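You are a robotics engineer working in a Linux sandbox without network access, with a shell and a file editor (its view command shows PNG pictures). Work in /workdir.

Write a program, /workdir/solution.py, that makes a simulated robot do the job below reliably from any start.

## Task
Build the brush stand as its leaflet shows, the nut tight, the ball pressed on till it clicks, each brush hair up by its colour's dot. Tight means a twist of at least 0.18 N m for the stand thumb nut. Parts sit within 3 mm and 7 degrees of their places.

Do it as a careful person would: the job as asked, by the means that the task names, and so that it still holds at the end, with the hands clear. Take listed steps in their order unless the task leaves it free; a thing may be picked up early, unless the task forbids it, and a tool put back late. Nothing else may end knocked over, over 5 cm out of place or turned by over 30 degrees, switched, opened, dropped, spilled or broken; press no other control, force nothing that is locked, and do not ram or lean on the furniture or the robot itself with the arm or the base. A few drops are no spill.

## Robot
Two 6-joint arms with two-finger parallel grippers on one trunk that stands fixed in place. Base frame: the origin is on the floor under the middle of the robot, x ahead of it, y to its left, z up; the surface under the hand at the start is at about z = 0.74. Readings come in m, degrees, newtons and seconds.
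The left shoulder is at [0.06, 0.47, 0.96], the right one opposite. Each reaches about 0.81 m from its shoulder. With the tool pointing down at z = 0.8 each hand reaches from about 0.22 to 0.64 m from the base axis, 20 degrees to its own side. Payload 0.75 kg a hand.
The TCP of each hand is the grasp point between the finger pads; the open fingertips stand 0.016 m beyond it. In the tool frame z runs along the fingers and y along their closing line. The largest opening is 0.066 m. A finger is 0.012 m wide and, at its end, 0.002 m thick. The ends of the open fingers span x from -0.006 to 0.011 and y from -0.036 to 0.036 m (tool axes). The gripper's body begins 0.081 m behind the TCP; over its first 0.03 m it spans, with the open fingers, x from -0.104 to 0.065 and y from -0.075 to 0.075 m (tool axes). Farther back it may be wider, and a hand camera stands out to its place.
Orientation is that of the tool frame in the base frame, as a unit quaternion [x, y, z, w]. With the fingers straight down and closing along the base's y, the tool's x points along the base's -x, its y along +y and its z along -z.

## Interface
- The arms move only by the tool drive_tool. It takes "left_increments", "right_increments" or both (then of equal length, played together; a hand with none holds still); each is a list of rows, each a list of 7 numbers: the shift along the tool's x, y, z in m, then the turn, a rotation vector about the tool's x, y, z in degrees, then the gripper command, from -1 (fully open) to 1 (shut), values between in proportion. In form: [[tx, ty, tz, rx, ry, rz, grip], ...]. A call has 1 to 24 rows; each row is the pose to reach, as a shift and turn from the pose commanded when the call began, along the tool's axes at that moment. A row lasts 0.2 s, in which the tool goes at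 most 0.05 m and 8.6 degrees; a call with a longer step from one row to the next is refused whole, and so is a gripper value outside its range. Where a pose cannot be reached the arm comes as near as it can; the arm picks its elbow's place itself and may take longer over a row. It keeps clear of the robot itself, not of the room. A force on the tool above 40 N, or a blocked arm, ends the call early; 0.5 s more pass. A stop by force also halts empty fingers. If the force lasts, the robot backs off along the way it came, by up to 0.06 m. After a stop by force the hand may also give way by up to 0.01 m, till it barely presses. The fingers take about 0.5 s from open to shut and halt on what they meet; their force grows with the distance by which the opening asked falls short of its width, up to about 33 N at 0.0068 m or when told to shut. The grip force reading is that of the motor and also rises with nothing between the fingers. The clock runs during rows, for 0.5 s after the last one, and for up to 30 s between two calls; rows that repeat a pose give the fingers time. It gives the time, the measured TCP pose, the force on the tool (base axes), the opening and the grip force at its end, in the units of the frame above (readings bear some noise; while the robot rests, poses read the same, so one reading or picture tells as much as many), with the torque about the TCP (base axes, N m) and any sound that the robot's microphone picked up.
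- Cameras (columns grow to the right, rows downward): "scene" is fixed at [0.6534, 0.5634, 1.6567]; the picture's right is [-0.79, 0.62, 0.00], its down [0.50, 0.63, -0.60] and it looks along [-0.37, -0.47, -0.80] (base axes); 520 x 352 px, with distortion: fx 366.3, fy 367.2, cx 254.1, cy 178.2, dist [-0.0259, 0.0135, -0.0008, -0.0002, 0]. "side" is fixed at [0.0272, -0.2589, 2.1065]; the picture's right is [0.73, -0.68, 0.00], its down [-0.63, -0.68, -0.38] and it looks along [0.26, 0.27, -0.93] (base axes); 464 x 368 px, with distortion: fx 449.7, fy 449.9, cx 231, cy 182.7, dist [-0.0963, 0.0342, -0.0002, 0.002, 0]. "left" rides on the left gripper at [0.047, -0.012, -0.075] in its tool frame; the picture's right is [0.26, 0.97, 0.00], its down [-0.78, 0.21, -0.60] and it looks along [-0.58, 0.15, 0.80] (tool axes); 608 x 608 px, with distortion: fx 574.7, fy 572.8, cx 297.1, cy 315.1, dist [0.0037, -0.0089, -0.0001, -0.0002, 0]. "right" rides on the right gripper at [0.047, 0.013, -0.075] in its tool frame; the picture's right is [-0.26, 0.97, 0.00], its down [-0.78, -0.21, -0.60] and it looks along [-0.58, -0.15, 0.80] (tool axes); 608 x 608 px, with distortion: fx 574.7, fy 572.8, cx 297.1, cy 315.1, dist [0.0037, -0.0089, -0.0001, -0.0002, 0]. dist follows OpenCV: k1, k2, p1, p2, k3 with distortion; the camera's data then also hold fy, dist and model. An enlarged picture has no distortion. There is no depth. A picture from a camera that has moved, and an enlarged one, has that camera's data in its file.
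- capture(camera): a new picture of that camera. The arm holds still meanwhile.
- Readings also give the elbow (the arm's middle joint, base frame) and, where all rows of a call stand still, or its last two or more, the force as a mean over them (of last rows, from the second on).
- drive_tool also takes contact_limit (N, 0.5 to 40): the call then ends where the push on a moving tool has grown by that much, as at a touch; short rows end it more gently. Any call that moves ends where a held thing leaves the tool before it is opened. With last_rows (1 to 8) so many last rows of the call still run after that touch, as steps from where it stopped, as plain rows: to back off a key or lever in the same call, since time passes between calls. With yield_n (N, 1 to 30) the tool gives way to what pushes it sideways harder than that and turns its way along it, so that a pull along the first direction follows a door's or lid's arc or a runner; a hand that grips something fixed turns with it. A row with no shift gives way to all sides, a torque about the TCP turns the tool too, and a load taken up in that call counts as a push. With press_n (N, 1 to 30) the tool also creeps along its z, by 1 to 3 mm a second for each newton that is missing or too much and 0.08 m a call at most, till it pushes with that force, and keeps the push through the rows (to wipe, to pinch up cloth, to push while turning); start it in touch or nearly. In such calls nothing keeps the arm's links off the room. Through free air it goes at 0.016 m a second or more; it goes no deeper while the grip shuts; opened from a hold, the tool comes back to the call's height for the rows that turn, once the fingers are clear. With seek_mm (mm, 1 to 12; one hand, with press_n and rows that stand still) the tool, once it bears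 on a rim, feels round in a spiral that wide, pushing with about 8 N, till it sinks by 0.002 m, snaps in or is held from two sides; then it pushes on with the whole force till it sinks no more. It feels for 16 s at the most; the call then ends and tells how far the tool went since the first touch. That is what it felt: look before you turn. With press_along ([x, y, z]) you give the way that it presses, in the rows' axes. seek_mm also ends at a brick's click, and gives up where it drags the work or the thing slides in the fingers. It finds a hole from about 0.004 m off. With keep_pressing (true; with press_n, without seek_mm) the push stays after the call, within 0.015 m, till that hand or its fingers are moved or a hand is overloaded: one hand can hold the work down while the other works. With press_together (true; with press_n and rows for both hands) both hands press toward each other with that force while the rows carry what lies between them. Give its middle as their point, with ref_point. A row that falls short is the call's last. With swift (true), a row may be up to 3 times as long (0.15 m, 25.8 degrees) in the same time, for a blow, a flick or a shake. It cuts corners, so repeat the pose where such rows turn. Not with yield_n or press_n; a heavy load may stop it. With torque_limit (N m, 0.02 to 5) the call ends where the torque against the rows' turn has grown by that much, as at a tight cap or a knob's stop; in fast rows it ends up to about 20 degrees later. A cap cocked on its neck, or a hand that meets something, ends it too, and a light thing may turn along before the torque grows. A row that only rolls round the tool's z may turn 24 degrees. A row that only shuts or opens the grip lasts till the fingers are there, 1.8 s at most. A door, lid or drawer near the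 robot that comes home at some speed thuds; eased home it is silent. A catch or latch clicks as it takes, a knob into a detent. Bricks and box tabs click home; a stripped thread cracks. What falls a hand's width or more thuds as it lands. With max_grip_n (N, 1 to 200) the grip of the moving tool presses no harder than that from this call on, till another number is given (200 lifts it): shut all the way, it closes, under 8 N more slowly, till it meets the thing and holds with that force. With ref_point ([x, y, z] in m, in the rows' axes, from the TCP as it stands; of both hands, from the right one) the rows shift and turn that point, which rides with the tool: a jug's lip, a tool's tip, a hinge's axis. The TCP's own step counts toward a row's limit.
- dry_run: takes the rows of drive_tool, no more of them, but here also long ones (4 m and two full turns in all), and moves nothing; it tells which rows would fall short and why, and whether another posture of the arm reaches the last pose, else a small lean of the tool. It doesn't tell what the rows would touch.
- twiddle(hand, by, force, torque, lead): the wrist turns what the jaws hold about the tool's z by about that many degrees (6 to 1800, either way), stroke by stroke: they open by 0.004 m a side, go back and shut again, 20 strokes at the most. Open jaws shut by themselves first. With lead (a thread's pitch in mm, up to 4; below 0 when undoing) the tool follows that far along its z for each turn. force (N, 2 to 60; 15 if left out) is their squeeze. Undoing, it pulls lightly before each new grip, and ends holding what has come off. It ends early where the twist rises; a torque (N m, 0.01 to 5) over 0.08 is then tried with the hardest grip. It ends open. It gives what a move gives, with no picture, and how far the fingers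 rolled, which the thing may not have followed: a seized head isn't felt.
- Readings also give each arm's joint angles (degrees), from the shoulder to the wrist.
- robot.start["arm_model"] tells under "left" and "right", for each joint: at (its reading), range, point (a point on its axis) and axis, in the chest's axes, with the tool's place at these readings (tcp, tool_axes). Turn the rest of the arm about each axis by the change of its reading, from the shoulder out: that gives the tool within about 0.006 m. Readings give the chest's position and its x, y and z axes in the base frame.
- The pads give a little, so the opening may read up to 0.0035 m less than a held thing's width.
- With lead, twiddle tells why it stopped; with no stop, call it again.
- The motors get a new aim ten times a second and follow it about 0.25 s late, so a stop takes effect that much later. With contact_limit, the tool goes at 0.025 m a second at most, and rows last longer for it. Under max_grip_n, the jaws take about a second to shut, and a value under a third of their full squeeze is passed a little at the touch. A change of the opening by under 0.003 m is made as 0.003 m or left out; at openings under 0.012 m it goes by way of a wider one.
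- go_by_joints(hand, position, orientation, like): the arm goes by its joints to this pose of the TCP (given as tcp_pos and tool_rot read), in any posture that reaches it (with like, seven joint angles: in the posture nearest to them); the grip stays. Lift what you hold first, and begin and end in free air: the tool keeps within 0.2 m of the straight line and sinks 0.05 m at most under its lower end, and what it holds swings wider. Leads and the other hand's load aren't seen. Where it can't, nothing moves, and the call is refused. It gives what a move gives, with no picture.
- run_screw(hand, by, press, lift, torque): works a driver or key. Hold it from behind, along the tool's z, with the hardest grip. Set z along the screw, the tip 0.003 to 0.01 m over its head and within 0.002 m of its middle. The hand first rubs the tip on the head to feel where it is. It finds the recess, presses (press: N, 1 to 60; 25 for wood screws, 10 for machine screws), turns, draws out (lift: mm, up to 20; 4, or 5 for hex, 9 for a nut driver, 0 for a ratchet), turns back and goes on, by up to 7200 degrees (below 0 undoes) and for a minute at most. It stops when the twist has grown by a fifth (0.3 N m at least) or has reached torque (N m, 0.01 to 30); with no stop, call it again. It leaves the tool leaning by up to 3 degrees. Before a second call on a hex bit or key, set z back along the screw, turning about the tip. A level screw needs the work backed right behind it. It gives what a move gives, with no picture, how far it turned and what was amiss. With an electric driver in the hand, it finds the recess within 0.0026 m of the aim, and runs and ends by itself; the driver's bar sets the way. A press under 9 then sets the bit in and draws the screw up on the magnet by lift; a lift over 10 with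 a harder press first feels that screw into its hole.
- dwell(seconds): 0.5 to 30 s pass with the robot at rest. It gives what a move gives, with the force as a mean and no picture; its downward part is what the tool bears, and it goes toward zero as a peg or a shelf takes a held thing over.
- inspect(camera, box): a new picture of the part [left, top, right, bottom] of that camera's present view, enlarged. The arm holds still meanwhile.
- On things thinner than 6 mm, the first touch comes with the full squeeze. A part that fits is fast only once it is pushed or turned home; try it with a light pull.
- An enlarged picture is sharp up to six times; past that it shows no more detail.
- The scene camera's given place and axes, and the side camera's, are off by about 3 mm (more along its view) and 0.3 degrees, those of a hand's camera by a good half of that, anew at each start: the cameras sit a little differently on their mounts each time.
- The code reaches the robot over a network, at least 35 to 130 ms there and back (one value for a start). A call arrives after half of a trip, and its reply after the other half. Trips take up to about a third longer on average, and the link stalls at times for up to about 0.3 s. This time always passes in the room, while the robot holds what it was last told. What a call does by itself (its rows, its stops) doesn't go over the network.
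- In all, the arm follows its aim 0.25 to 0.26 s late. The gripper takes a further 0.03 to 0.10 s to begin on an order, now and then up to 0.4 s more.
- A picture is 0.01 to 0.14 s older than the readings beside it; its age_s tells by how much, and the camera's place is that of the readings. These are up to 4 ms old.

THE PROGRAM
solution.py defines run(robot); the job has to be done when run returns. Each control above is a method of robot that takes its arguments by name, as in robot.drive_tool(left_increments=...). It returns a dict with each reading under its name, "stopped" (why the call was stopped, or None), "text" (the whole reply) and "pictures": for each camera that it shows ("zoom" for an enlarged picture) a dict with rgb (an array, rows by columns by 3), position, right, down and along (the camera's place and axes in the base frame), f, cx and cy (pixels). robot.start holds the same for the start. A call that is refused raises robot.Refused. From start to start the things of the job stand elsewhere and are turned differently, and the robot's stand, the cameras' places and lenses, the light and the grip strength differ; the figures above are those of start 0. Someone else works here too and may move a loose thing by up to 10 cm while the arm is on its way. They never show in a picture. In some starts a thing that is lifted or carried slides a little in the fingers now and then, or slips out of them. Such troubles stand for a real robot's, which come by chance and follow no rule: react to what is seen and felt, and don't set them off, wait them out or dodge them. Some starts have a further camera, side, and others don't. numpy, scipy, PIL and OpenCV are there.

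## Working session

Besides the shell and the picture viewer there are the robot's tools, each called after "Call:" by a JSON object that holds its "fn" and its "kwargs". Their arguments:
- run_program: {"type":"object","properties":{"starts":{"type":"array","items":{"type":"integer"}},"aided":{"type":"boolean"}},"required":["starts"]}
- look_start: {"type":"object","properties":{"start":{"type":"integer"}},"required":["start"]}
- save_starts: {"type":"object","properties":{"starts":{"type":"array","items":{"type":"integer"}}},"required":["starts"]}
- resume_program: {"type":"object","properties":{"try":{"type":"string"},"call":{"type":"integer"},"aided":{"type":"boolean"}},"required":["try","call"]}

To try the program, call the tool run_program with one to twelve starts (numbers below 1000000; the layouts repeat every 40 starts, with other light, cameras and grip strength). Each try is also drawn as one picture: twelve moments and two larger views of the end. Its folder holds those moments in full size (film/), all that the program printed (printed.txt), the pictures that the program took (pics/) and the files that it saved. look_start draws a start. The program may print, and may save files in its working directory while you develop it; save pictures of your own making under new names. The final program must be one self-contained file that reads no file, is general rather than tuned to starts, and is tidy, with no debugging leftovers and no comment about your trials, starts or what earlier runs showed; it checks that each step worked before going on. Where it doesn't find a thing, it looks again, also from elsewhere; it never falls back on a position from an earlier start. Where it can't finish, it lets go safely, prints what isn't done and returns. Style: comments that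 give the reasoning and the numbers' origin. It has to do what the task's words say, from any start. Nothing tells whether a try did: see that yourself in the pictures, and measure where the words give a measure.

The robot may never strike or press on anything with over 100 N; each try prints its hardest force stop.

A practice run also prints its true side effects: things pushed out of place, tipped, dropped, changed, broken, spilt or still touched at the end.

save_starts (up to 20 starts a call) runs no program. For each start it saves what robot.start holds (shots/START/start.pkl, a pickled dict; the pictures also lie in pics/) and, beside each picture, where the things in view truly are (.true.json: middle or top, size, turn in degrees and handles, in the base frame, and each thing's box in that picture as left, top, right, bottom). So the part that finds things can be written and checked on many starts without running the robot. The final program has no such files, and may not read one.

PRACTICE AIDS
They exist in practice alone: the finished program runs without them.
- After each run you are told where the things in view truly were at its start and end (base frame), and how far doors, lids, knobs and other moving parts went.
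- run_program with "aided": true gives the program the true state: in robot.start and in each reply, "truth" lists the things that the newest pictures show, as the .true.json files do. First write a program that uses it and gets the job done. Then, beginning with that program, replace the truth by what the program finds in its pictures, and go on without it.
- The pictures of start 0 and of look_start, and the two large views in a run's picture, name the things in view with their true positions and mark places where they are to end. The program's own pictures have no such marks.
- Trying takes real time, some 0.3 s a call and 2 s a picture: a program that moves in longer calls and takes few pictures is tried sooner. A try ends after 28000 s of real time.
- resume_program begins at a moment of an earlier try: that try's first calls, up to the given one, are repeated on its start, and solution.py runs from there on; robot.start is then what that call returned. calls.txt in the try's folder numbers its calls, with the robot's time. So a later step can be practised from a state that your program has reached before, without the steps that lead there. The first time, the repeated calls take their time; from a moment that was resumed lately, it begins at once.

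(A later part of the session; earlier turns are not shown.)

```bash
cd /workdir && cat src/a_geometry.py src/b_kinematics.py src/c_shapes.py
```

```text
import functools
import itertools
import math

import cv2
import numpy as np
from scipy.ndimage import gaussian_filter
from scipy.optimize import least_squares
from scipy.spatial.distance import cdist
from scipy.spatial.transform import Rotation

MM = 0.001
DEG = math.pi / 180
X, Y, Z = np.eye(3)


# ---------------------------------------------------------------------------
# Poses (4 x 4 matrices; metres and radians throughout)
# ---------------------------------------------------------------------------

def norm(vector):
    return float(np.linalg.norm(vector))


def unit(vectors):
    return vectors / np.maximum(np.linalg.norm(vectors, axis=-1, keepdims=True), 1e-12)


def wrap(angle, period=2 * math.pi):
    return (angle + period / 2) % period - period / 2


def heading(vector):
    return math.atan2(vector[1], vector[0])


def level(azimuth):
    return np.array([math.cos(azimuth), math.sin(azimuth), 0.0])


def between(a, b):
    return math.atan2(norm(np.cross(a, b)), float(np.dot(a, b)))


def turn(vector):
    return cv2.Rodrigues(np.array(vector, float))[0]


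def turn_vector(rotation):
    return Rotation.from_matrix(rotation[:3, :3]).as_rotvec()


def swing(a, b):
    """The smallest rotation that takes direction a to direction b."""
    axis = np.cross(a, b)
    if norm(axis) < 1e-9:
        axis = np.cross(a, X if abs(a[0]) < 0.9 else Y)
    return turn(unit(axis) * between(a, b))


def pose(rotation=None, position=(0, 0, 0)):
    result = np.eye(4)
    if rotation is not None:
        result[:3, :3] = rotation
    result[:3, 3] = position
    return result


def inverse(frame):
    return pose(frame[:3, :3].T, -frame[:3, :3].T @ frame[:3, 3])


def apply(frame, points):
    return np.asarray(points, float) @ frame[:3, :3].T + frame[:3, 3]


def shifted(frame, shift):
    return pose(frame[:3, :3], frame[:3, 3] + shift)


def nudged(frame, step):
    """The frame shifted by step[:3] and turned about its own origin by step[3:]."""
    return pose(turn(step[3:]) @ frame[:3, :3], frame[:3, 3] + step[:3])


def difference(a, b):
    """The step for which nudged(b, step) is a."""
    return np.r_[a[:3, 3] - b[:3, 3], turn_vector(a[:3, :3] @ b[:3, :3].T)]


def tool_axes(azimuth, tilt, roll=0.0):
    """Fingers down, then raised by tilt towards azimuth; the camera is on the near side."""
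    return turn(azimuth * Z) @ turn(-tilt * Y) @ np.diag([-1.0, 1.0, -1.0]) @ turn(roll * Z)


# ---------------------------------------------------------------------------
# The arm's kinematics, about its shoulder (lengths and ranges: arm_model)
# ---------------------------------------------------------------------------

UPPER_ARM = np.array([0.05955, 0.0, 0.3])
FOREARM = 0.3
HAND = 0.1997
WIDEST = 0.066
FINGER_TIP = 16 * MM
FINGER_MIDDLE = 2.7 * MM
# The stretched arm spans 0.606 m; the last 5 mm are left for corrections.
LONGEST_SPAN = 0.601
# The joints' ranges, less 3 degrees for the same purpose.
LOWEST = np.array([-172, -101, 5, -172, -102, -172]) * DEG
HIGHEST = np.array([172, 67, 175, 172, 123, 172]) * DEG


def about_z(angle):
    c, s = math.cos(angle), math.sin(angle)
    return np.array([[c, -s, 0.0], [s, c, 0.0], [0.0, 0.0, 1.0]])


def about_y(angle):
    c, s = math.cos(angle), math.sin(angle)
    return np.array([[c, 0.0, s], [0.0, 1.0, 0.0], [-s, 0.0, c]])


def links(joints):
    """The tool's pose, the elbow, the wrist and the six joint axes."""
    waist = about_z(joints[0])
    upper = waist @ about_y(joints[1])
    fore = upper @ about_y(joints[2]) @ about_z(joints[3])
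    hand = fore @ about_y(joints[4]) @ about_z(joints[5])
    elbow = upper @ UPPER_ARM
    wrist = elbow + FOREARM * fore[:, 2]
    axes = np.array([Z, waist[:, 1], waist[:, 1], fore[:, 2], fore[:, 1], hand[:, 2]])
    return pose(hand, wrist + HAND * hand[:, 2]), elbow, wrist, axes


def postures(tool):
    """The elbow-up postures (none, one or two) that put the tool at this pose."""
    x, y, z = tool[:3, 3] - HAND * tool[:3, 2]
    out = math.hypot(x, y)
    span = math.hypot(out, z)
    if span > LONGEST_SPAN or out < 0.07:
        return []
    upper, crook = math.hypot(UPPER_ARM[0], UPPER_ARM[2]), math.atan2(UPPER_ARM[0], UPPER_ARM[2])
    bend = math.acos((span ** 2 - upper ** 2 - FOREARM ** 2) / (2 * upper * FOREARM))
    waist = math.atan2(y, x)
    shoulder = math.atan2(out, z) - math.atan2(FOREARM * math.sin(bend), upper + FOREARM * math.cos(bend)) - crook
    elbow = bend + crook
    rest = (about_z(waist) @ about_y(shoulder + elbow)).T @ tool[:3, :3]
    roll, pitch = math.atan2(rest[1, 2], rest[0, 2]), math.acos(max(-1.0, min(1.0, rest[2, 2])))
    spin = math.atan2(rest[2, 1], -rest[2, 0])
    both = (np.array([waist, shoulder, elbow, roll, pitch, spin]),
            np.array([waist, shoulder, elbow, wrap(roll + math.pi), -pitch, wrap(spin + math.pi)]))
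    return [joints for joints in both if (joints > LOWEST).all() and (joints < HIGHEST).all()]


def gravity_torques(joints):
    """What the links' weight puts on each joint, in N m (masses usual for an arm of this size)."""
    tool, elbow, wrist, axes = links(joints)
    masses = np.array([0.0, 0.79, 0.32, 0.41, 0.115, 0.59])
    middles = np.array([0 * elbow, 0.69 * elbow, elbow + 0.35 * (wrist - elbow), elbow + 0.84 * (wrist - elbow),
                        apply(tool, (0, 0, -0.153)), apply(tool, (-0.024, 0, -0.078))])
    pivots = np.array([0 * elbow, 0 * elbow, elbow, wrist, wrist, wrist])
    levers = np.array([masses[k:] @ (middles[k:] - pivots[k]) for k in range(6)])
    return 9.81 * (axes[:, 1] * levers[:, 0] - axes[:, 0] * levers[:, 1])


# ---------------------------------------------------------------------------
# Shapes: what a thing looks like from anywhere, and the room it takes
# ---------------------------------------------------------------------------

def circle(centre, radius, count, axes=(X, Y)):
    """Points and tangents round a circle."""
    angles = (np.arange(count)[:, None] + 0.5) * 2 * math.pi / count
    outward = np.cos(angles) * axes[0] + np.sin(angles) * axes[1]
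    return centre + radius * outward, np.cos(angles) * axes[1] - np.sin(angles) * axes[0]


def line(start, end, count):
    """Points and tangents along a line; the ends are left out, for corners blur."""
    return start + np.linspace(0.12, 0.88, count)[:, None] * (end - start), np.tile(unit(end - start), (count, 1))


def square(half, height):
    return [np.array([x * half, y * half, height]) for x, y in ((1, 1), (-1, 1), (-1, -1), (1, -1))]


def square_edges(half, height, count=10):
    corners = square(half, height)
    return [line(corners[k - 1], corners[k], count) for k in range(4)]


def station(index, radius, height):
    """One of the eight places round the post; they lie half a step off its flats."""
    return radius * level((22.5 + 45 * index) * DEG) + height * Z


def station_circles(radius, height, size, count=14):
    return [circle(station(k, radius, height), size, count) for k in range(8)]


class Turned:
    """A turned part: its profile as (radius, height) in mm, anticlockwise from below.

    The origin is the middle of its underside. sharp is the stretch of the
    profile that shows clear edges, and marks are further edges on the part.
    A round profile names its sphere (centre height, radius) instead.
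    """

    CELL = 0.2 * MM
    BORDER = 15 * MM

    def __init__(self, profile, marks=(), sharp=slice(None), sphere=None):
        self.profile = np.array(profile, float) * MM
        self.sharp = [] if sphere else self.profile[sharp]
        self.sphere = sphere
        self.radius, self.height = self.profile.max(0)
        self.middle = 0.5 * self.height * Z
        self.size = math.hypot(self.radius, self.height / 2)
        rims = [circle(z * Z, r, 72 if r > 20 * MM else 44 if r > 5.5 * MM else 14) for r, z in self.sharp if r > 0]
        self.edges = rims + list(marks)
        rings = np.vstack([np.linspace(a, b, 1 + int(norm(b - a) / (8 * MM)), endpoint=False)
                           for a, b in zip(self.profile, np.roll(self.profile, -1, axis=0))])
        self.skin = np.vstack([circle(z * Z, r, 4 + int(r / (1.2 * MM)))[0] for r, z in rings])
        columns, rows = ((self.profile.max(0) + [self.BORDER, 2 * self.BORDER]) / self.CELL).astype(int)
        filled = np.zeros((rows, columns), np.uint8)
        cv2.fillPoly(filled, [np.round((self.profile + [0, self.BORDER]) / self.CELL).astype(np.int32)], 1)
        self.depths = self.CELL * (cv2.distanceTransform(1 - filled, cv2.DIST_L2, 5)
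                                   - np.maximum(cv2.distanceTransform(filled, cv2.DIST_L2, 5) - 1, 0))

    def distance(self, points):
        """How far points are from the surface; below zero inside."""
        across = np.hypot(points[..., 0], points[..., 1]) / self.CELL
        up = (points[..., 2] + self.BORDER) / self.CELL
        row, column = np.clip(up, 0, len(self.depths) - 1), np.minimum(across, self.depths.shape[1] - 1)
        beyond = self.CELL * np.hypot(across - column, up - row)
        return self.depths[(row + 0.5).astype(int), (column + 0.5).astype(int)] + beyond

    def hides(self, points, eye):
        """Which points this shape hides from the eye."""
        rays = eye - points
        flat = np.maximum((rays[:, :2] ** 2).sum(1), 1e-12)
        nearest = -(points[:, :2] * rays[:, :2]).sum(1) / flat
        half = np.sqrt(np.maximum(nearest ** 2 + (self.radius ** 2 - (points[:, :2] ** 2).sum(1)) / flat, 0))
        ends = (np.array([[0], [self.height]]) - points[:, 2]) / np.where(rays[:, 2] == 0, 1e-12, rays[:, 2])
        first = np.maximum.reduce([nearest - half, ends.min(0), 0 * half])
        last = np.minimum.reduce([nearest + half, ends.max(0), 0 * half + 1])
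        crossing = first < last
        along = first[crossing, None] + np.linspace(0.02, 0.98, 24) * (last - first)[crossing, None]
        samples = points[crossing, None] + along[..., None] * rays[crossing, None]
        crossing[crossing] = (self.distance(samples) < -0.5 * self.CELL).any(1)
        return crossing

    def outline(self, eye):
        """Points and tangents of all edges and limbs as from the eye, and which of them show."""
        edges = list(self.edges)
        if self.sphere:
            centre, radius = self.sphere[0] * Z, self.sphere[1]
            ratio = min(radius / norm(eye - centre), 0.99)
            edges.append(circle(centre + ratio ** 2 * (eye - centre), radius * math.sqrt(1 - ratio ** 2), 90,
                                swing(Z, eye - centre).T))
        real = [True] * len(edges)
        for (r0, z0), (r1, z1) in zip(self.sharp, self.sharp[1:]):
            if z1 > z0 and r0 > 0 and r1 > 0:
                cosine = (r0 + (r1 - r0) * (eye[2] - z0) / (z1 - z0)) / max(math.hypot(*eye[:2]), 1e-9)
                for sense in (-1, 1):
                    side = level(heading(eye) + sense * math.acos(np.clip(cosine, -1, 1)))
                    count = 30 if z1 - z0 > 50 * MM else 12 if z1 - z0 > 17 * MM else 6 if z1 - z0 > 3.5 * MM else 2
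                    edges.append(line(r0 * side + z0 * Z, r1 * side + z1 * Z, count))
                    real.append(abs(cosine) < 0.95)
        points, tangents = (np.vstack(column) for column in zip(*edges))
        return points, tangents, np.repeat(real, [len(edge[0]) for edge in edges]) & ~self.hides(points, eye)


class Group:
    """Several things taken as one shape, in the frame of the first."""

    def __init__(self, things):
        self.members = [(thing.shape, inverse(things[0].frame) @ thing.frame) for thing in things]
        self.middle, self.radius = things[0].shape.middle, things[0].shape.radius

    def outline(self, eye):
        columns = []
        for shape, place in self.members:
            points, tangents, shown = shape.outline(apply(inverse(place), eye))
            points = apply(place, points)
            for other, there in self.members:
                if other is not shape:
                    shown &= ~other.hides(apply(inverse(there), points), apply(inverse(there), eye))
            columns.append((points, tangents @ place[:3, :3].T, shown))
        return [np.concatenate(column) for column in zip(*columns)]


class Block:
    """A box about its middle, as an obstacle."""

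    def __init__(self, sides):
        self.half = np.array(sides) / 2
        self.middle = np.zeros(3)
        self.size = norm(self.half)

    def distance(self, points):
        beyond = abs(points) - self.half
        return np.linalg.norm(np.maximum(beyond, 0), axis=-1) + np.minimum(beyond.max(-1), 0)


class Cluster:
    """An arm as an obstacle to the other: its balls, the mere points among them thinned out.

    They are made 15 mm fatter, for near itself the robot would steer off the commanded path.
    """

    middle, size = np.zeros(3), 9.0

    def __init__(self, balls):
        self.balls = np.vstack([balls[balls[:, 3] > 0] + (0, 0, 0, 15 * MM), balls[balls[:, 3] == 0][::5] + (0, 0, 0, 5 * MM)])

    def distance(self, points):
        return (cdist(points, self.balls[:, :3]) - self.balls[:, 3]).min(1)


class Thing:
    """A shape with a name and, once it has been seen, a place. The fingers may come close to some."""

    def __init__(self, name, shape, frame=None, close=False):
        self.name, self.shape, self.frame, self.close = name, shape, frame, close

    @property
    def middle(self):
        return apply(self.frame, self.shape.middle)

    @property
    def axis(self):
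        return self.frame[:3, 2]
```

```bash
cd /workdir && cat src/d_vision.py
```

```text
# ---------------------------------------------------------------------------
# Pictures, and fitting shapes to their edges
# ---------------------------------------------------------------------------

def camera_pose(picture):
    axes = np.c_[picture["right"], picture["down"], picture["along"]]
    return pose(Rotation.from_matrix(axes).as_matrix(), picture["position"])


def finger_corners(opening, sense, height):
    """The corners of one finger's cross-section at this height along the tool's z.

    The tip is centred 2.7 mm off the TCP and the finger flares by 0.3 mm per
    mm behind it, as its outline in the hand cameras shows.
    """
    back = FINGER_TIP - height
    half = 5.6 * MM + 0.3 * back
    inner, outer = opening / 2 + 0.02 * back, opening / 2 + 2.7 * MM + 0.31 * back
    return np.array([(FINGER_MIDDLE + x, sense * y, height)
                     for x, y in ((-half, inner), (half, inner), (half, outer), (-half, outer))])


class View:
    """A hand camera's picture with its calibrated pose.

    The lens distorts by about a tenth of a pixel, so it is taken as a pinhole.
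    """

    def __init__(self, picture, arm):
        self.rgb = np.ascontiguousarray(picture["rgb"], np.uint8)
        self.focal = np.array([picture["f"], picture.get("fy") or picture["f"]])
        self.centre = np.array([picture["cx"], picture["cy"]])
        self.arm, self.joints, self.opening = arm, arm.joints, arm.opening
        self.reported = camera_pose(picture) @ inverse(arm.mount)
        self.grains = {}
        self.relocate()

    def relocate(self):
        """Take up the arm's latest calibration and blank out its fingers."""
        self.frame = self.arm.corrected(self.reported, self.joints) @ self.arm.true_mount
        self.eye = self.frame[:3, 3]
        self.free = np.zeros(self.rgb.shape[:2], np.uint8)
        self.free[4:-4, 4:-4] = 1
        self.blank_fingers(self.frame @ inverse(self.arm.true_mount), self.opening)

    def blank_fingers(self, tool, opening):
        band = int(2 * self.arm.mount_doubt * self.scale(tool[:3, 3])) + 1
        for sense in (-1, 1):
            corners = np.vstack([finger_corners(opening, sense, z) for z in (FINGER_TIP, -55 * MM)])
            hull = cv2.convexHull(self.pixels(apply(tool, corners)).astype(np.int32))
            cv2.fillPoly(self.free, [hull], 0)
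            cv2.polylines(self.free, [hull], True, 0, min(band, 100))

    def pixels(self, points):
        local = (points - self.eye) @ self.frame[:3, :3]
        return self.centre + self.focal * local[..., :2] / np.maximum(local[..., 2:], 1e-3)

    def rays(self, pixels):
        flat = (np.asarray(pixels, float) - self.centre) / self.focal
        return unit(np.concatenate([flat, np.ones_like(flat[..., :1])], -1) @ self.frame[:3, :3].T)

    def at_height(self, pixels, height):
        rays = self.rays(pixels)
        return self.eye + rays * (height - self.eye[2]) / np.minimum(rays[..., 2:], -1e-3)

    def scale(self, point):
        """Pixels per metre at this point."""
        return self.focal[0] / max(float((point - self.eye) @ self.frame[:3, 2]), 1e-3)

    def shows(self, pixels):
        return self.at(self.free, pixels) > 0

    def colours(self, pixels):
        return sample(self.rgb, pixels)

    def painted(self, paint):
        """Where the picture, its colour cast taken out, shows this paint."""
        hue, saturation, value = np.moveaxis(hsv(cv2.blur(self.rgb, (3, 3)) * self.arm.balance), -1, 0)
        middle, spread, palest, fullest, darkest, brightest = paint
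        return ((abs(wrap(hue - middle, 360)) <= spread) & (palest <= saturation) & (saturation <= fullest)
                & (darkest <= value) & (value <= brightest))

    def at(self, image, pixels):
        limit = np.array(image.shape[1::-1]) - 1
        column, row = np.moveaxis(np.clip(pixels + 0.5, 0, limit).astype(int), -1, 0)
        return image[row, column]

    def edge_directions(self, shrink):
        """At each pixel of the shrunk picture, twice its edge's angle as a complex number up to 1 long."""
        if shrink not in self.grains:
            small, free = (cv2.resize(image.astype(np.float32), None, fx=1 / shrink, fy=1 / shrink,
                                      interpolation=cv2.INTER_AREA) for image in (self.rgb, self.free))
            slopes = (cv2.Sobel(small, -1, 1, 0) + 1j * cv2.Sobel(small, -1, 0, 1)) / 8
            # Faint and strong edges count alike, once well above the grain.
            field = (slopes ** 2).sum(2) / ((abs(slopes) ** 2).sum(2) + 6.0 ** 2) * (free > 0.9)
            self.grains[shrink] = gaussian_filter(field.astype(np.complex64), 0.7)
        return self.grains[shrink]

    def outline(self, shape, frame, others=()):
        """The shape's visible edge points: in space, in the picture, and their normals there."""
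        points, tangents, shown = shape.outline(apply(inverse(frame), self.eye))
        points, tangents = apply(frame, points[shown]), tangents[shown] @ frame[:3, :3].T
        pixels = self.pixels(points)
        shown = self.shows(pixels)
        for other in others:
            back = inverse(other.frame)
            shown &= ~other.shape.hides(apply(back, points), apply(back, self.eye))
        along = unit(self.pixels(points + 0.1 * MM * tangents) - pixels)
        return points[shown], pixels[shown], np.c_[-along[shown, 1], along[shown, 0]]


def hsv(rgb):
    """Hue in degrees, saturation and value from 0 to 1, for colours in the last axis."""
    rgb = np.asarray(rgb, np.float32)
    return cv2.cvtColor(rgb.reshape(1, -1, 3) / 255, cv2.COLOR_RGB2HSV).reshape(rgb.shape)


def sample(image, pixels):
    """The image's values between its pixels."""
    limit = np.array(image.shape[1::-1]) - 1.001
    pixels = np.clip(pixels, 0, limit)
    whole = pixels.astype(int)
    x, y = whole[..., 0], whole[..., 1]
    u, v = (pixels - whole)[..., :1], (pixels - whole)[..., 1:]
    return ((image[y, x] * (1 - u) + image[y, x + 1] * u) * (1 - v)
            + (image[y + 1, x] * (1 - u) + image[y + 1, x + 1] * u) * v)


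def edge_offsets(view, pixels, normals, reach):
    """How far along its normal each point finds an edge, and how clear that is (0 to 1)."""
    steps = np.arange(-reach - 2, reach + 3)
    across = pixels[:, None] + steps[:, None] * normals[:, None]
    tangents = np.c_[normals[:, 1], -normals[:, 0]][:, None]
    profile = sum(view.colours(across + shift * tangents) for shift in (-1.3, 0, 1.3)) / 3
    slope = np.linalg.norm(profile[:, 2:] - profile[:, :-2], axis=2) / 2
    before, here, after = slope[:, :-2], slope[:, 1:-1], slope[:, 2:]
    # Grain makes slopes of up to about 2 levels a pixel; a ripple beside a
    # far stronger edge is the camera's sharpening.
    peak = (here >= before) & (here > after) & (here > 2.0) & view.shows(across[:, 2:-2])
    peak &= here > 0.35 * cv2.dilate(slope, np.ones((1, 7)))[:, 1:-1]
    clearness = peak * here / (here + 6.0)
    best = np.argmax(clearness * np.exp(-0.5 * (steps[2:-2] / (0.8 * reach)) ** 2), axis=1)
    before, here, after, clearness = (a[np.arange(len(best)), best] for a in (before, here, after, clearness))
    return best - reach + 0.5 * (after - before) / np.maximum(2 * here - before - after, 1e-6), clearness


def match(shape, frame, view, reach, others=(), normal=None):
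    """Slide a guess by up to reach to where its outline best matches the picture: (score, frame).

    It slides in the plane with this normal, or else across the line of sight.
    """
    middle = apply(frame, shape.middle)
    _, pixels, normals = view.outline(shape, frame, others)
    # About 25 pixels to the radius forgive a guess that is a few per cent or degrees out.
    shrink = max(1, round(view.scale(middle) * min(max(shape.radius, 10 * MM), 22 * MM) / 25))
    field = view.edge_directions(shrink)
    steps = int(min(reach * view.scale(middle) / shrink, 70)) + 1
    scores = np.zeros((2 * steps + 1,) * 2)
    padded = np.pad(field, steps + 1)
    for (x, y), phase in zip(((pixels + 0.5) / shrink).astype(int) + 1, (normals[:, 0] - 1j * normals[:, 1]) ** 2):
        scores += (padded[y:y + 2 * steps + 1, x:x + 2 * steps + 1] * phase).real
    offset = (np.array(np.unravel_index(scores.argmax(), scores.shape)[::-1]) - steps) * shrink
    ray = view.rays(view.pixels(middle) + offset)
    normal = ray if normal is None else normal
    moved = view.eye + ray * ((middle - view.eye) @ normal) / (ray @ normal)
    return scores.max() / max(len(pixels), 40), shifted(frame, moved - middle)


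class Fit:
    """A shape's pose fitted to the edges in one or more views.

    doubt is the guess's standard deviation: three shifts and three turns
    along the given axes, about the given pivot in the shape. support tells
    what share of the visible outline lies on an edge.
    """

    def __init__(self, shape, guess, views, doubt, others=(), axes=None, pivot=None, reach=6):
        pivot = shape.middle if pivot is None else pivot
        spin = np.kron(np.eye(2), np.eye(3) if axes is None else axes)
        prior = spin @ np.diag(np.asarray(doubt, float) ** -2) @ spin.T
        start = here = guess @ pose(position=pivot)
        for width in (reach, reach, 0.7 * reach, 0.5 * reach, 0.35 * reach, 2, 2, 2):
            width = max(2, round(width))
            slopes, offsets, clearness = self.measure(shape, here, pivot, views, others, width)
            moved, step = difference(here, start), np.zeros(6)
            for tolerance in (0.7 * width, 0.45 * width, 0.3 * width):
                misses = offsets - slopes @ step
                # An edge point is good to about half a pixel.
                weights = clearness / (1 + (misses / tolerance) ** 2) ** 2 / 0.5 ** 2
                self.information = slopes.T @ (slopes * weights[:, None]) + prior
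                step = np.linalg.solve(self.information, slopes.T @ (weights * offsets) - prior @ moved)
            here = nudged(here, step)
        self.frame = here @ pose(position=-pivot)
        self.count = len(offsets)
        self.hits = float((np.minimum(2 * clearness, 1) * (abs(offsets - slopes @ step) < 1.0)).sum())
        self.support = self.hits / max(self.count, 20)

    @staticmethod
    def measure(shape, here, pivot, views, others, width):
        rows = [(np.zeros((0, 6)), np.zeros(0), np.zeros(0))]
        for view in views:
            points, pixels, normals = view.outline(shape, here @ pose(position=-pivot), others)
            if len(points):
                depth = (points - view.eye) @ view.frame[:3, 2]
                local = np.c_[normals * view.focal, -(normals * (pixels - view.centre)).sum(1)] / depth[:, None]
                slope = local @ view.frame[:3, :3].T
                offsets, clearness = edge_offsets(view, pixels, normals, width)
                rows.append((np.c_[slope, np.cross(points - here[:3, 3], slope)],
                             np.where(clearness > 0, offsets, 0), clearness))
        return (np.concatenate(column) for column in zip(*rows))
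```

```bash
cd /workdir && cat src/e_arm.py
```

```text
# ---------------------------------------------------------------------------
# One arm: where it truly is, and moving it there without touching anything
# ---------------------------------------------------------------------------

# How far the readings may be out, as standard deviations: six joint zeros, the
# shoulder's place (3) and lean (2), the camera's place (3) and turn (3) on the hand.
ERROR_SIZES = np.r_[[0.4 * DEG] * 3, [2 * DEG] * 3, [4 * MM] * 3, [0.5 * DEG] * 2, [1.5 * MM] * 3, [0.15 * DEG] * 3]
# A joint rests off its command by a sag per N m of weight, and stops short of
# it by a friction band (both from commands against readings in free air).
SAG = np.array([0, 0.165, 0.1, 0.75, 0.3, 0.7]) * DEG
BAND = np.array([0.08, 0.3, 0.3, 0.16, 0.19, 0.18]) * DEG
BAND_PER_LOAD = np.array([0, 0.065, 0.03, 0, 0, 0]) * DEG


class Trouble(Exception):
    """A step did not work; it may be tried again."""


@functools.lru_cache(maxsize=None)
def hand_balls(opening_mm, sign):
    """The hand as balls (x, y, z, radius) in the tool's frame, from pictures of it by the other hand."""
    balls = [(x, y, -86, 17) for x in (-11, 7) for y in range(-64, 65, 16)]
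    balls += [(0, 0, -115, 36), (0, 0, -150, 32), (0, 0, -180, 32), (0, 0, -205, 32)]
    balls += [(-38, 0, -114, 15), (-68, 0, -120, 28), (-90, 0, -112, 28)]
    balls += [(35, -8 * sign, -90, 9), (54, -13 * sign, -82, 14)]
    balls += [(x, sense * (opening_mm / 2 + 14), -64, 14) for x in (-13, 3, 19) for sense in (-1, 1)]
    balls = list(np.array(balls) * MM)
    for sense, height in itertools.product((-1, 1), (16, 13, 9, 5, 0, -5, -11, -17, -24, -31, -39, -47, -55)):
        corners = finger_corners(opening_mm * MM, sense, height * MM)
        for start, end in zip(corners, np.roll(corners, 1, axis=0)):
            count = math.ceil(norm(end - start) / (7 * MM))
            balls += [(*point, 0) for point in np.linspace(start, end, count, endpoint=False)]
    return np.array(balls)


def gap(balls, things):
    """The least distance from these balls to those things."""
    least = 1.0
    for thing in things:
        local = (balls[:, :3] - thing.frame[:3, 3]) @ thing.frame[:3, :3]
        near = ((local - thing.shape.middle) ** 2).sum(1) < (thing.shape.size + balls[:, 3] + min(least, 0.03)) ** 2
        if near.any():
            least = min(least, (thing.shape.distance(local[near]) - balls[near, 3]).min())
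    return least


class Arm:
    def __init__(self, robot, side, obstacles):
        self.robot, self.side, self.obstacles = robot, side, obstacles
        self.sign = 1 if side == "left" else -1
        self.senses = np.array([-self.sign, 1, 1, -self.sign, 1, -self.sign])
        start = robot.start
        self.shoulder = np.round(np.add(start["chest position"], start["arm_model"][side]["point"][1]), 3)
        self.set_errors(np.zeros(len(ERROR_SIZES)))
        self.sounds = ""
        self.read(start)
        self.mount = inverse(self.reported) @ camera_pose(start["pictures"][side])
        self.mount_doubt = 4 * MM
        self.balance = np.ones(3, np.float32)
        self.other = None
        self.grip = -1.0
        self.load, self.in_hand = None, None
        self.command, self.aim, self.trend = self.joints, self.joints, np.zeros(6)
        self.command_known = False

    # -- where the arm is

    def read(self, reply):
        self.reported = pose(Rotation.from_quat(reply[f"{self.side}_tool_rot"]).as_matrix(),
                             reply[f"{self.side}_tcp_pos"])
        self.joints = np.delete(reply[f"{self.side}_joint angles"], 2) * DEG * self.senses
        self.opening = reply[f"{self.side}_grip_width"]
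        self.force = np.array(reply[f"{self.side}_wrist_force"])
        self.moment = np.array(reply[f"{self.side}_moment"])
        self.reply = reply

    def set_errors(self, errors):
        self.errors = errors
        self.base = pose(turn([*errors[9:11], 0]), self.shoulder + errors[6:9])

    def nominal(self, joints):
        return shifted(links(joints)[0], self.shoulder)

    def forward(self, joints):
        return self.base @ links(joints + self.errors[:6])[0]

    def corrected(self, reported, joints):
        """The true pose for a reported one; the pose reading is finer than the joints'."""
        return self.forward(joints) @ inverse(self.nominal(joints)) @ reported

    @property
    def tool(self):
        return self.corrected(self.reported, self.joints)

    @property
    def true_mount(self):
        return nudged(self.mount, self.errors[11:])

    # -- planning

    def solutions(self, tool):
        return [joints - self.errors[:6] for joints in postures(inverse(self.base) @ tool)]

    def reach(self, tool, near=None):
        """The posture for a pose, nearest to near or else least twisted; None if there is none."""
        near = np.zeros(6) if near is None else near
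        return min(self.solutions(tool), key=lambda joints: abs(joints - near).sum(), default=None)

    def straight(self, joints, goal, step=5 * MM):
        """Postures along the straight way from these joints to a pose; None if the arm can't follow it."""
        start = self.forward(joints)
        move = difference(goal, start)
        count = max(1, math.ceil(max(norm(move[:3]), 0.1 * norm(move[3:])) / step))
        path = [joints]
        for k in range(1, count + 1):
            path.append(self.reach(nudged(start, move * k / count), path[-1]))
            # A jump means that the wrist flips or passes its straight, singular posture.
            if path[-1] is None or abs(path[-1] - path[-2]).max() > 4 * DEG + 1.2 * DEG * step / MM:
                return None
        return path[1:]

    def arc(self, joints, centre, angle):
        """Postures that turn the tool about the upright through centre, as far as the arm can follow."""
        start, path = self.forward(joints), [joints]
        for part in np.linspace(0, angle, math.ceil(abs(angle) / (6 * DEG)) + 1)[1:]:
            step = self.straight(path[-1], pose(about_z(part), centre) @ shifted(start, -centre), 15 * MM)
            if step is None:
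                break
            path += step
        return path[1:]

    def looking(self, target, distance, azimuth, tilt, roll=0.0, row=-0.22):
        """The pose that shows the target in the upper part of the picture, clear of the fingers."""
        rotation = tool_axes(azimuth, tilt, roll)
        return pose(rotation, target - rotation @ apply(self.mount, distance * unit(np.array([0, row, 1.0]))))

    def balls(self, joints, opening=None, carried=None):
        """Arm, hand and what it carries (a shape and its pose in the hand) as balls in the room."""
        tool, elbow, wrist, _ = links(joints + self.errors[:6])
        hand = hand_balls(round((self.opening if opening is None else opening) / MM), self.sign)
        if carried:
            hand = np.vstack([hand, np.pad(apply(carried[1], carried[0].skin), ((0, 0), (0, 1)))])
        limbs = np.vstack([np.linspace(0 * elbow, elbow, 6), np.linspace(elbow, wrist, 10)])
        points = apply(self.base, np.vstack([apply(tool, hand[:, :3]), limbs]))
        return np.c_[points, np.r_[hand[:, 3], [0.045] * 6, [0.032] * 10]]

    def bulk(self, joints):
        return Thing(f"{self.side} arm", Cluster(self.balls(joints, carried=self.carried)), np.eye(4))

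    def surroundings(self):
        """All that the arm must keep off, the other arm included."""
        return self.obstacles() + [self.other.bulk(self.other.joints)]

    @property
    def carried(self):
        return (self.load.shape, self.in_hand) if self.load else None

    def route(self, goal):
        """Corners of a free way to a posture: direct, or with the shoulder raised, or by chance corners."""
        things, start = self.surroundings(), self.joints

        def room(joints):
            return gap(self.balls(joints, carried=self.carried), things)

        ends = [(self.forward(joints), room(joints)) for joints in (start, goal)]

        @functools.lru_cache(maxsize=None)
        def free(a, b):
            a, b = np.array(a), np.array(b)
            count = 2 + int(abs(b - a) @ (0.6, 0.6, 0.45, 0.2, 0.22, 0.12) / 0.015)
            for joints in np.linspace(a, b, count)[np.argsort(np.arange(count) % 5, kind="stable")]:
                # Lagging joints stray by a centimetre, so keep 2 cm, but less where an end is that tight.
                tool = self.forward(joints)
                need = min(0.02, *(there - MM + 0.15 * norm(tool[:3, 3] - end[:3, 3]) for end, there in ends))
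                if room(joints) < need:
                    return False
            return True

        lifts = [np.array(lift) * DEG for lift in ((0, 0, 0, 0, 0, 0), (0, -7, 0, 0, 0, 0), (0, -14, 8, 0, 0, 0),
                                                   (0, -22, 4, 0, 0, 0), (0, -38, 18, 0, 0, 0))]
        ways = [[start + lifts[a], goal + lifts[b]] for a, b in sorted(itertools.product(range(5), repeat=2), key=sum)]
        chance = np.random.default_rng(0)
        for first, last in ways * 8:
            ways.append([first, (first + last) / 2 + lifts[2] + chance.normal(0, 20 * DEG, 6), last])
        for way in ways:
            corners = [start, *(np.clip(joints, LOWEST, HIGHEST) for joints in way), goal]
            if all(free(tuple(a), tuple(b)) for a, b in zip(corners, corners[1:])):
                return corners[1:]
        raise Trouble(f"no free way for the {self.side} arm")

    # -- moving

    def synchronise(self):
        """Rows count from the last command, which a stop leaves unknown; an absolute move sets it anew."""
        joints = self.joints - SAG * gravity_torques(self.joints)
        goal = self.nominal(joints)
        self.read(self.robot.go_by_joints(hand=self.side, position=goal[:3, 3].tolist(),
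                                          orientation=Rotation.from_matrix(goal[:3, :3]).as_quat().tolist(),
                                          like=np.insert(joints * self.senses / DEG, 2, 0).tolist()))
        self.command, self.aim, self.command_known = joints, self.joints, True

    def follow(self, path, pace=1.0, rest=2, **options):
        """Drive through these postures, leading each joint by its sag and friction. False if stopped."""
        commands = [self.command]
        for joints in path:
            step = joints - self.aim
            self.trend = np.where(abs(step) > 0.02 * DEG, np.sign(step), self.trend)
            self.aim = joints
            load = gravity_torques(joints)
            goal = joints - SAG * load + self.trend * (BAND + BAND_PER_LOAD * abs(load))
            commands += self.rows_between(commands[-1], goal, pace)
        return self.send(commands[1:] + commands[-1:] * rest, **options)

    def rows_between(self, start, goal, pace):
        """A joint move cut into rows that keep under a row's 0.05 m and 8.6 degrees."""
        count = 1
        while True:
            rows = np.linspace(start, goal, count + 1)
            poses = [self.nominal(joints) for joints in rows]
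            steps = np.linalg.norm(np.reshape([difference(a, b) for a, b in zip(poses, poses[1:])], (-1, 2, 3)), axis=2)
            excess = max(*steps.max(0) / (0.04, 8 * DEG), abs(goal - start).max() / count / (14 * DEG)) / pace
            if excess <= 1:
                return list(rows[1:])
            count = math.ceil(count * excess)

    def send(self, commands, **options):
        for first in range(0, len(commands), 24):
            batch = commands[first:first + 24]
            back = inverse(self.nominal(self.command))
            steps = [back @ self.nominal(joints) for joints in batch]
            rows = [[*step[:3, 3].tolist(), *(turn_vector(step) / DEG).tolist(), self.grip] for step in steps]
            reply = self.robot.drive_tool(**{f"{self.side}_increments": rows}, **options)
            self.read(reply)
            if reply["stopped"]:
                self.command, self.aim, self.command_known = self.joints, self.joints, False
                return False
            self.command = batch[-1]
        return True

    def travel(self, goal):
        """Go to a posture through free air."""
        if not self.command_known:
            self.synchronise()
        if not self.follow(self.route(goal), pace=0.8):
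            raise Trouble(f"the {self.side} arm was stopped on its way")

    def slide(self, goal, step=5 * MM, **options):
        """Go straight to a pose, a step to a row. False if stopped."""
        path = self.straight(self.aim, goal, step)
        if path is None:
            raise Trouble(f"the {self.side} arm can't go straight there")
        return self.follow(path, **options)

    @property
    def aimed(self):
        return self.forward(self.aim)

    def move_to(self, goal, step=5 * MM, **options):
        """Slide to a pose, allowing for the amount by which the tool now misses its aim."""
        return self.slide(nudged(goal, difference(self.aimed, self.tool)), step, **options)

    def move_by(self, shift, step=5 * MM, **options):
        return self.slide(shifted(self.aimed, shift), step, **options)

    def home_in(self, goal, tolerance=0.45 * MM):
        """Bring the load to a pose from above.

        Each arrival scatters by half a millimetre, and friction spoils small corrections.
        So it arrives anew, always from the same side, until one arrival is good.
        """
        aim = goal @ inverse(self.in_hand)
        run_up = 12 * MM * Z + 4 * MM * np.cross(Z, unit(goal[:3, 3] - self.shoulder))
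        for attempt in range(1, 11):
            self.slide(shifted(aim, run_up), 7 * MM, rest=0)
            self.slide(aim, 3 * MM, rest=0)
            here = self.tool @ self.in_hand
            miss = difference(goal, here)
            say('  hover miss', miss * 1e3)
            if norm(miss[:2]) < tolerance and abs(miss[2]) < 1.5 * MM and norm(miss[3:]) < 0.8 * DEG:
                return
            aim = nudged(here, miss * max(1 / attempt, 0.4)) @ inverse(here) @ aim

    def wiggle(self, radius):
        """Once round a small level circle, which frees the joints' friction and a part on a chamfer."""
        ring = [shifted(self.aimed, shift) for shift in circle(0 * Z, radius, 8)[0]]
        return self.follow([joints for goal in ring if (joints := self.reach(goal, self.aim)) is not None] + [self.aim])

    def park(self):
        """Draw back in front of the own shoulder, out of the other arm's way."""
        self.travel(self.reach(pose(tool_axes(0, 0), self.shoulder + (0.2, 0, 0.12))))

    def open(self, width=WIDEST):
        self.grip = float(1 - 2 * width / WIDEST)
        self.send([self.command] * 2)

    def shut(self, force=200):
        self.grip = 1.0
        self.send([self.command] * 4, max_grip_n=force)

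    # -- looking

    def look(self):
        return View(self.robot.capture(camera=self.side)["pictures"][self.side], self)

    def look_closely(self, point, radius):
        """An enlarged picture of a ball of this radius about the point."""
        picture = self.robot.start["pictures"][self.side]
        width = picture["rgb"].shape[1]
        local = apply(inverse(self.tool @ self.true_mount), point)
        scale = picture["f"] / max(local[2], 0.02)
        # Six times is as much as the camera resolves.
        half = int(np.clip(radius * scale, width / 12, width / 2))
        x, y = np.clip(local[:2] * scale + (picture["cx"], picture["cy"]), half, width - half).astype(int).tolist()
        reply = self.robot.inspect(camera=self.side, box=[x - half, y - half, x + half, y + half])
        return View(reply["pictures"]["zoom"], self)
```

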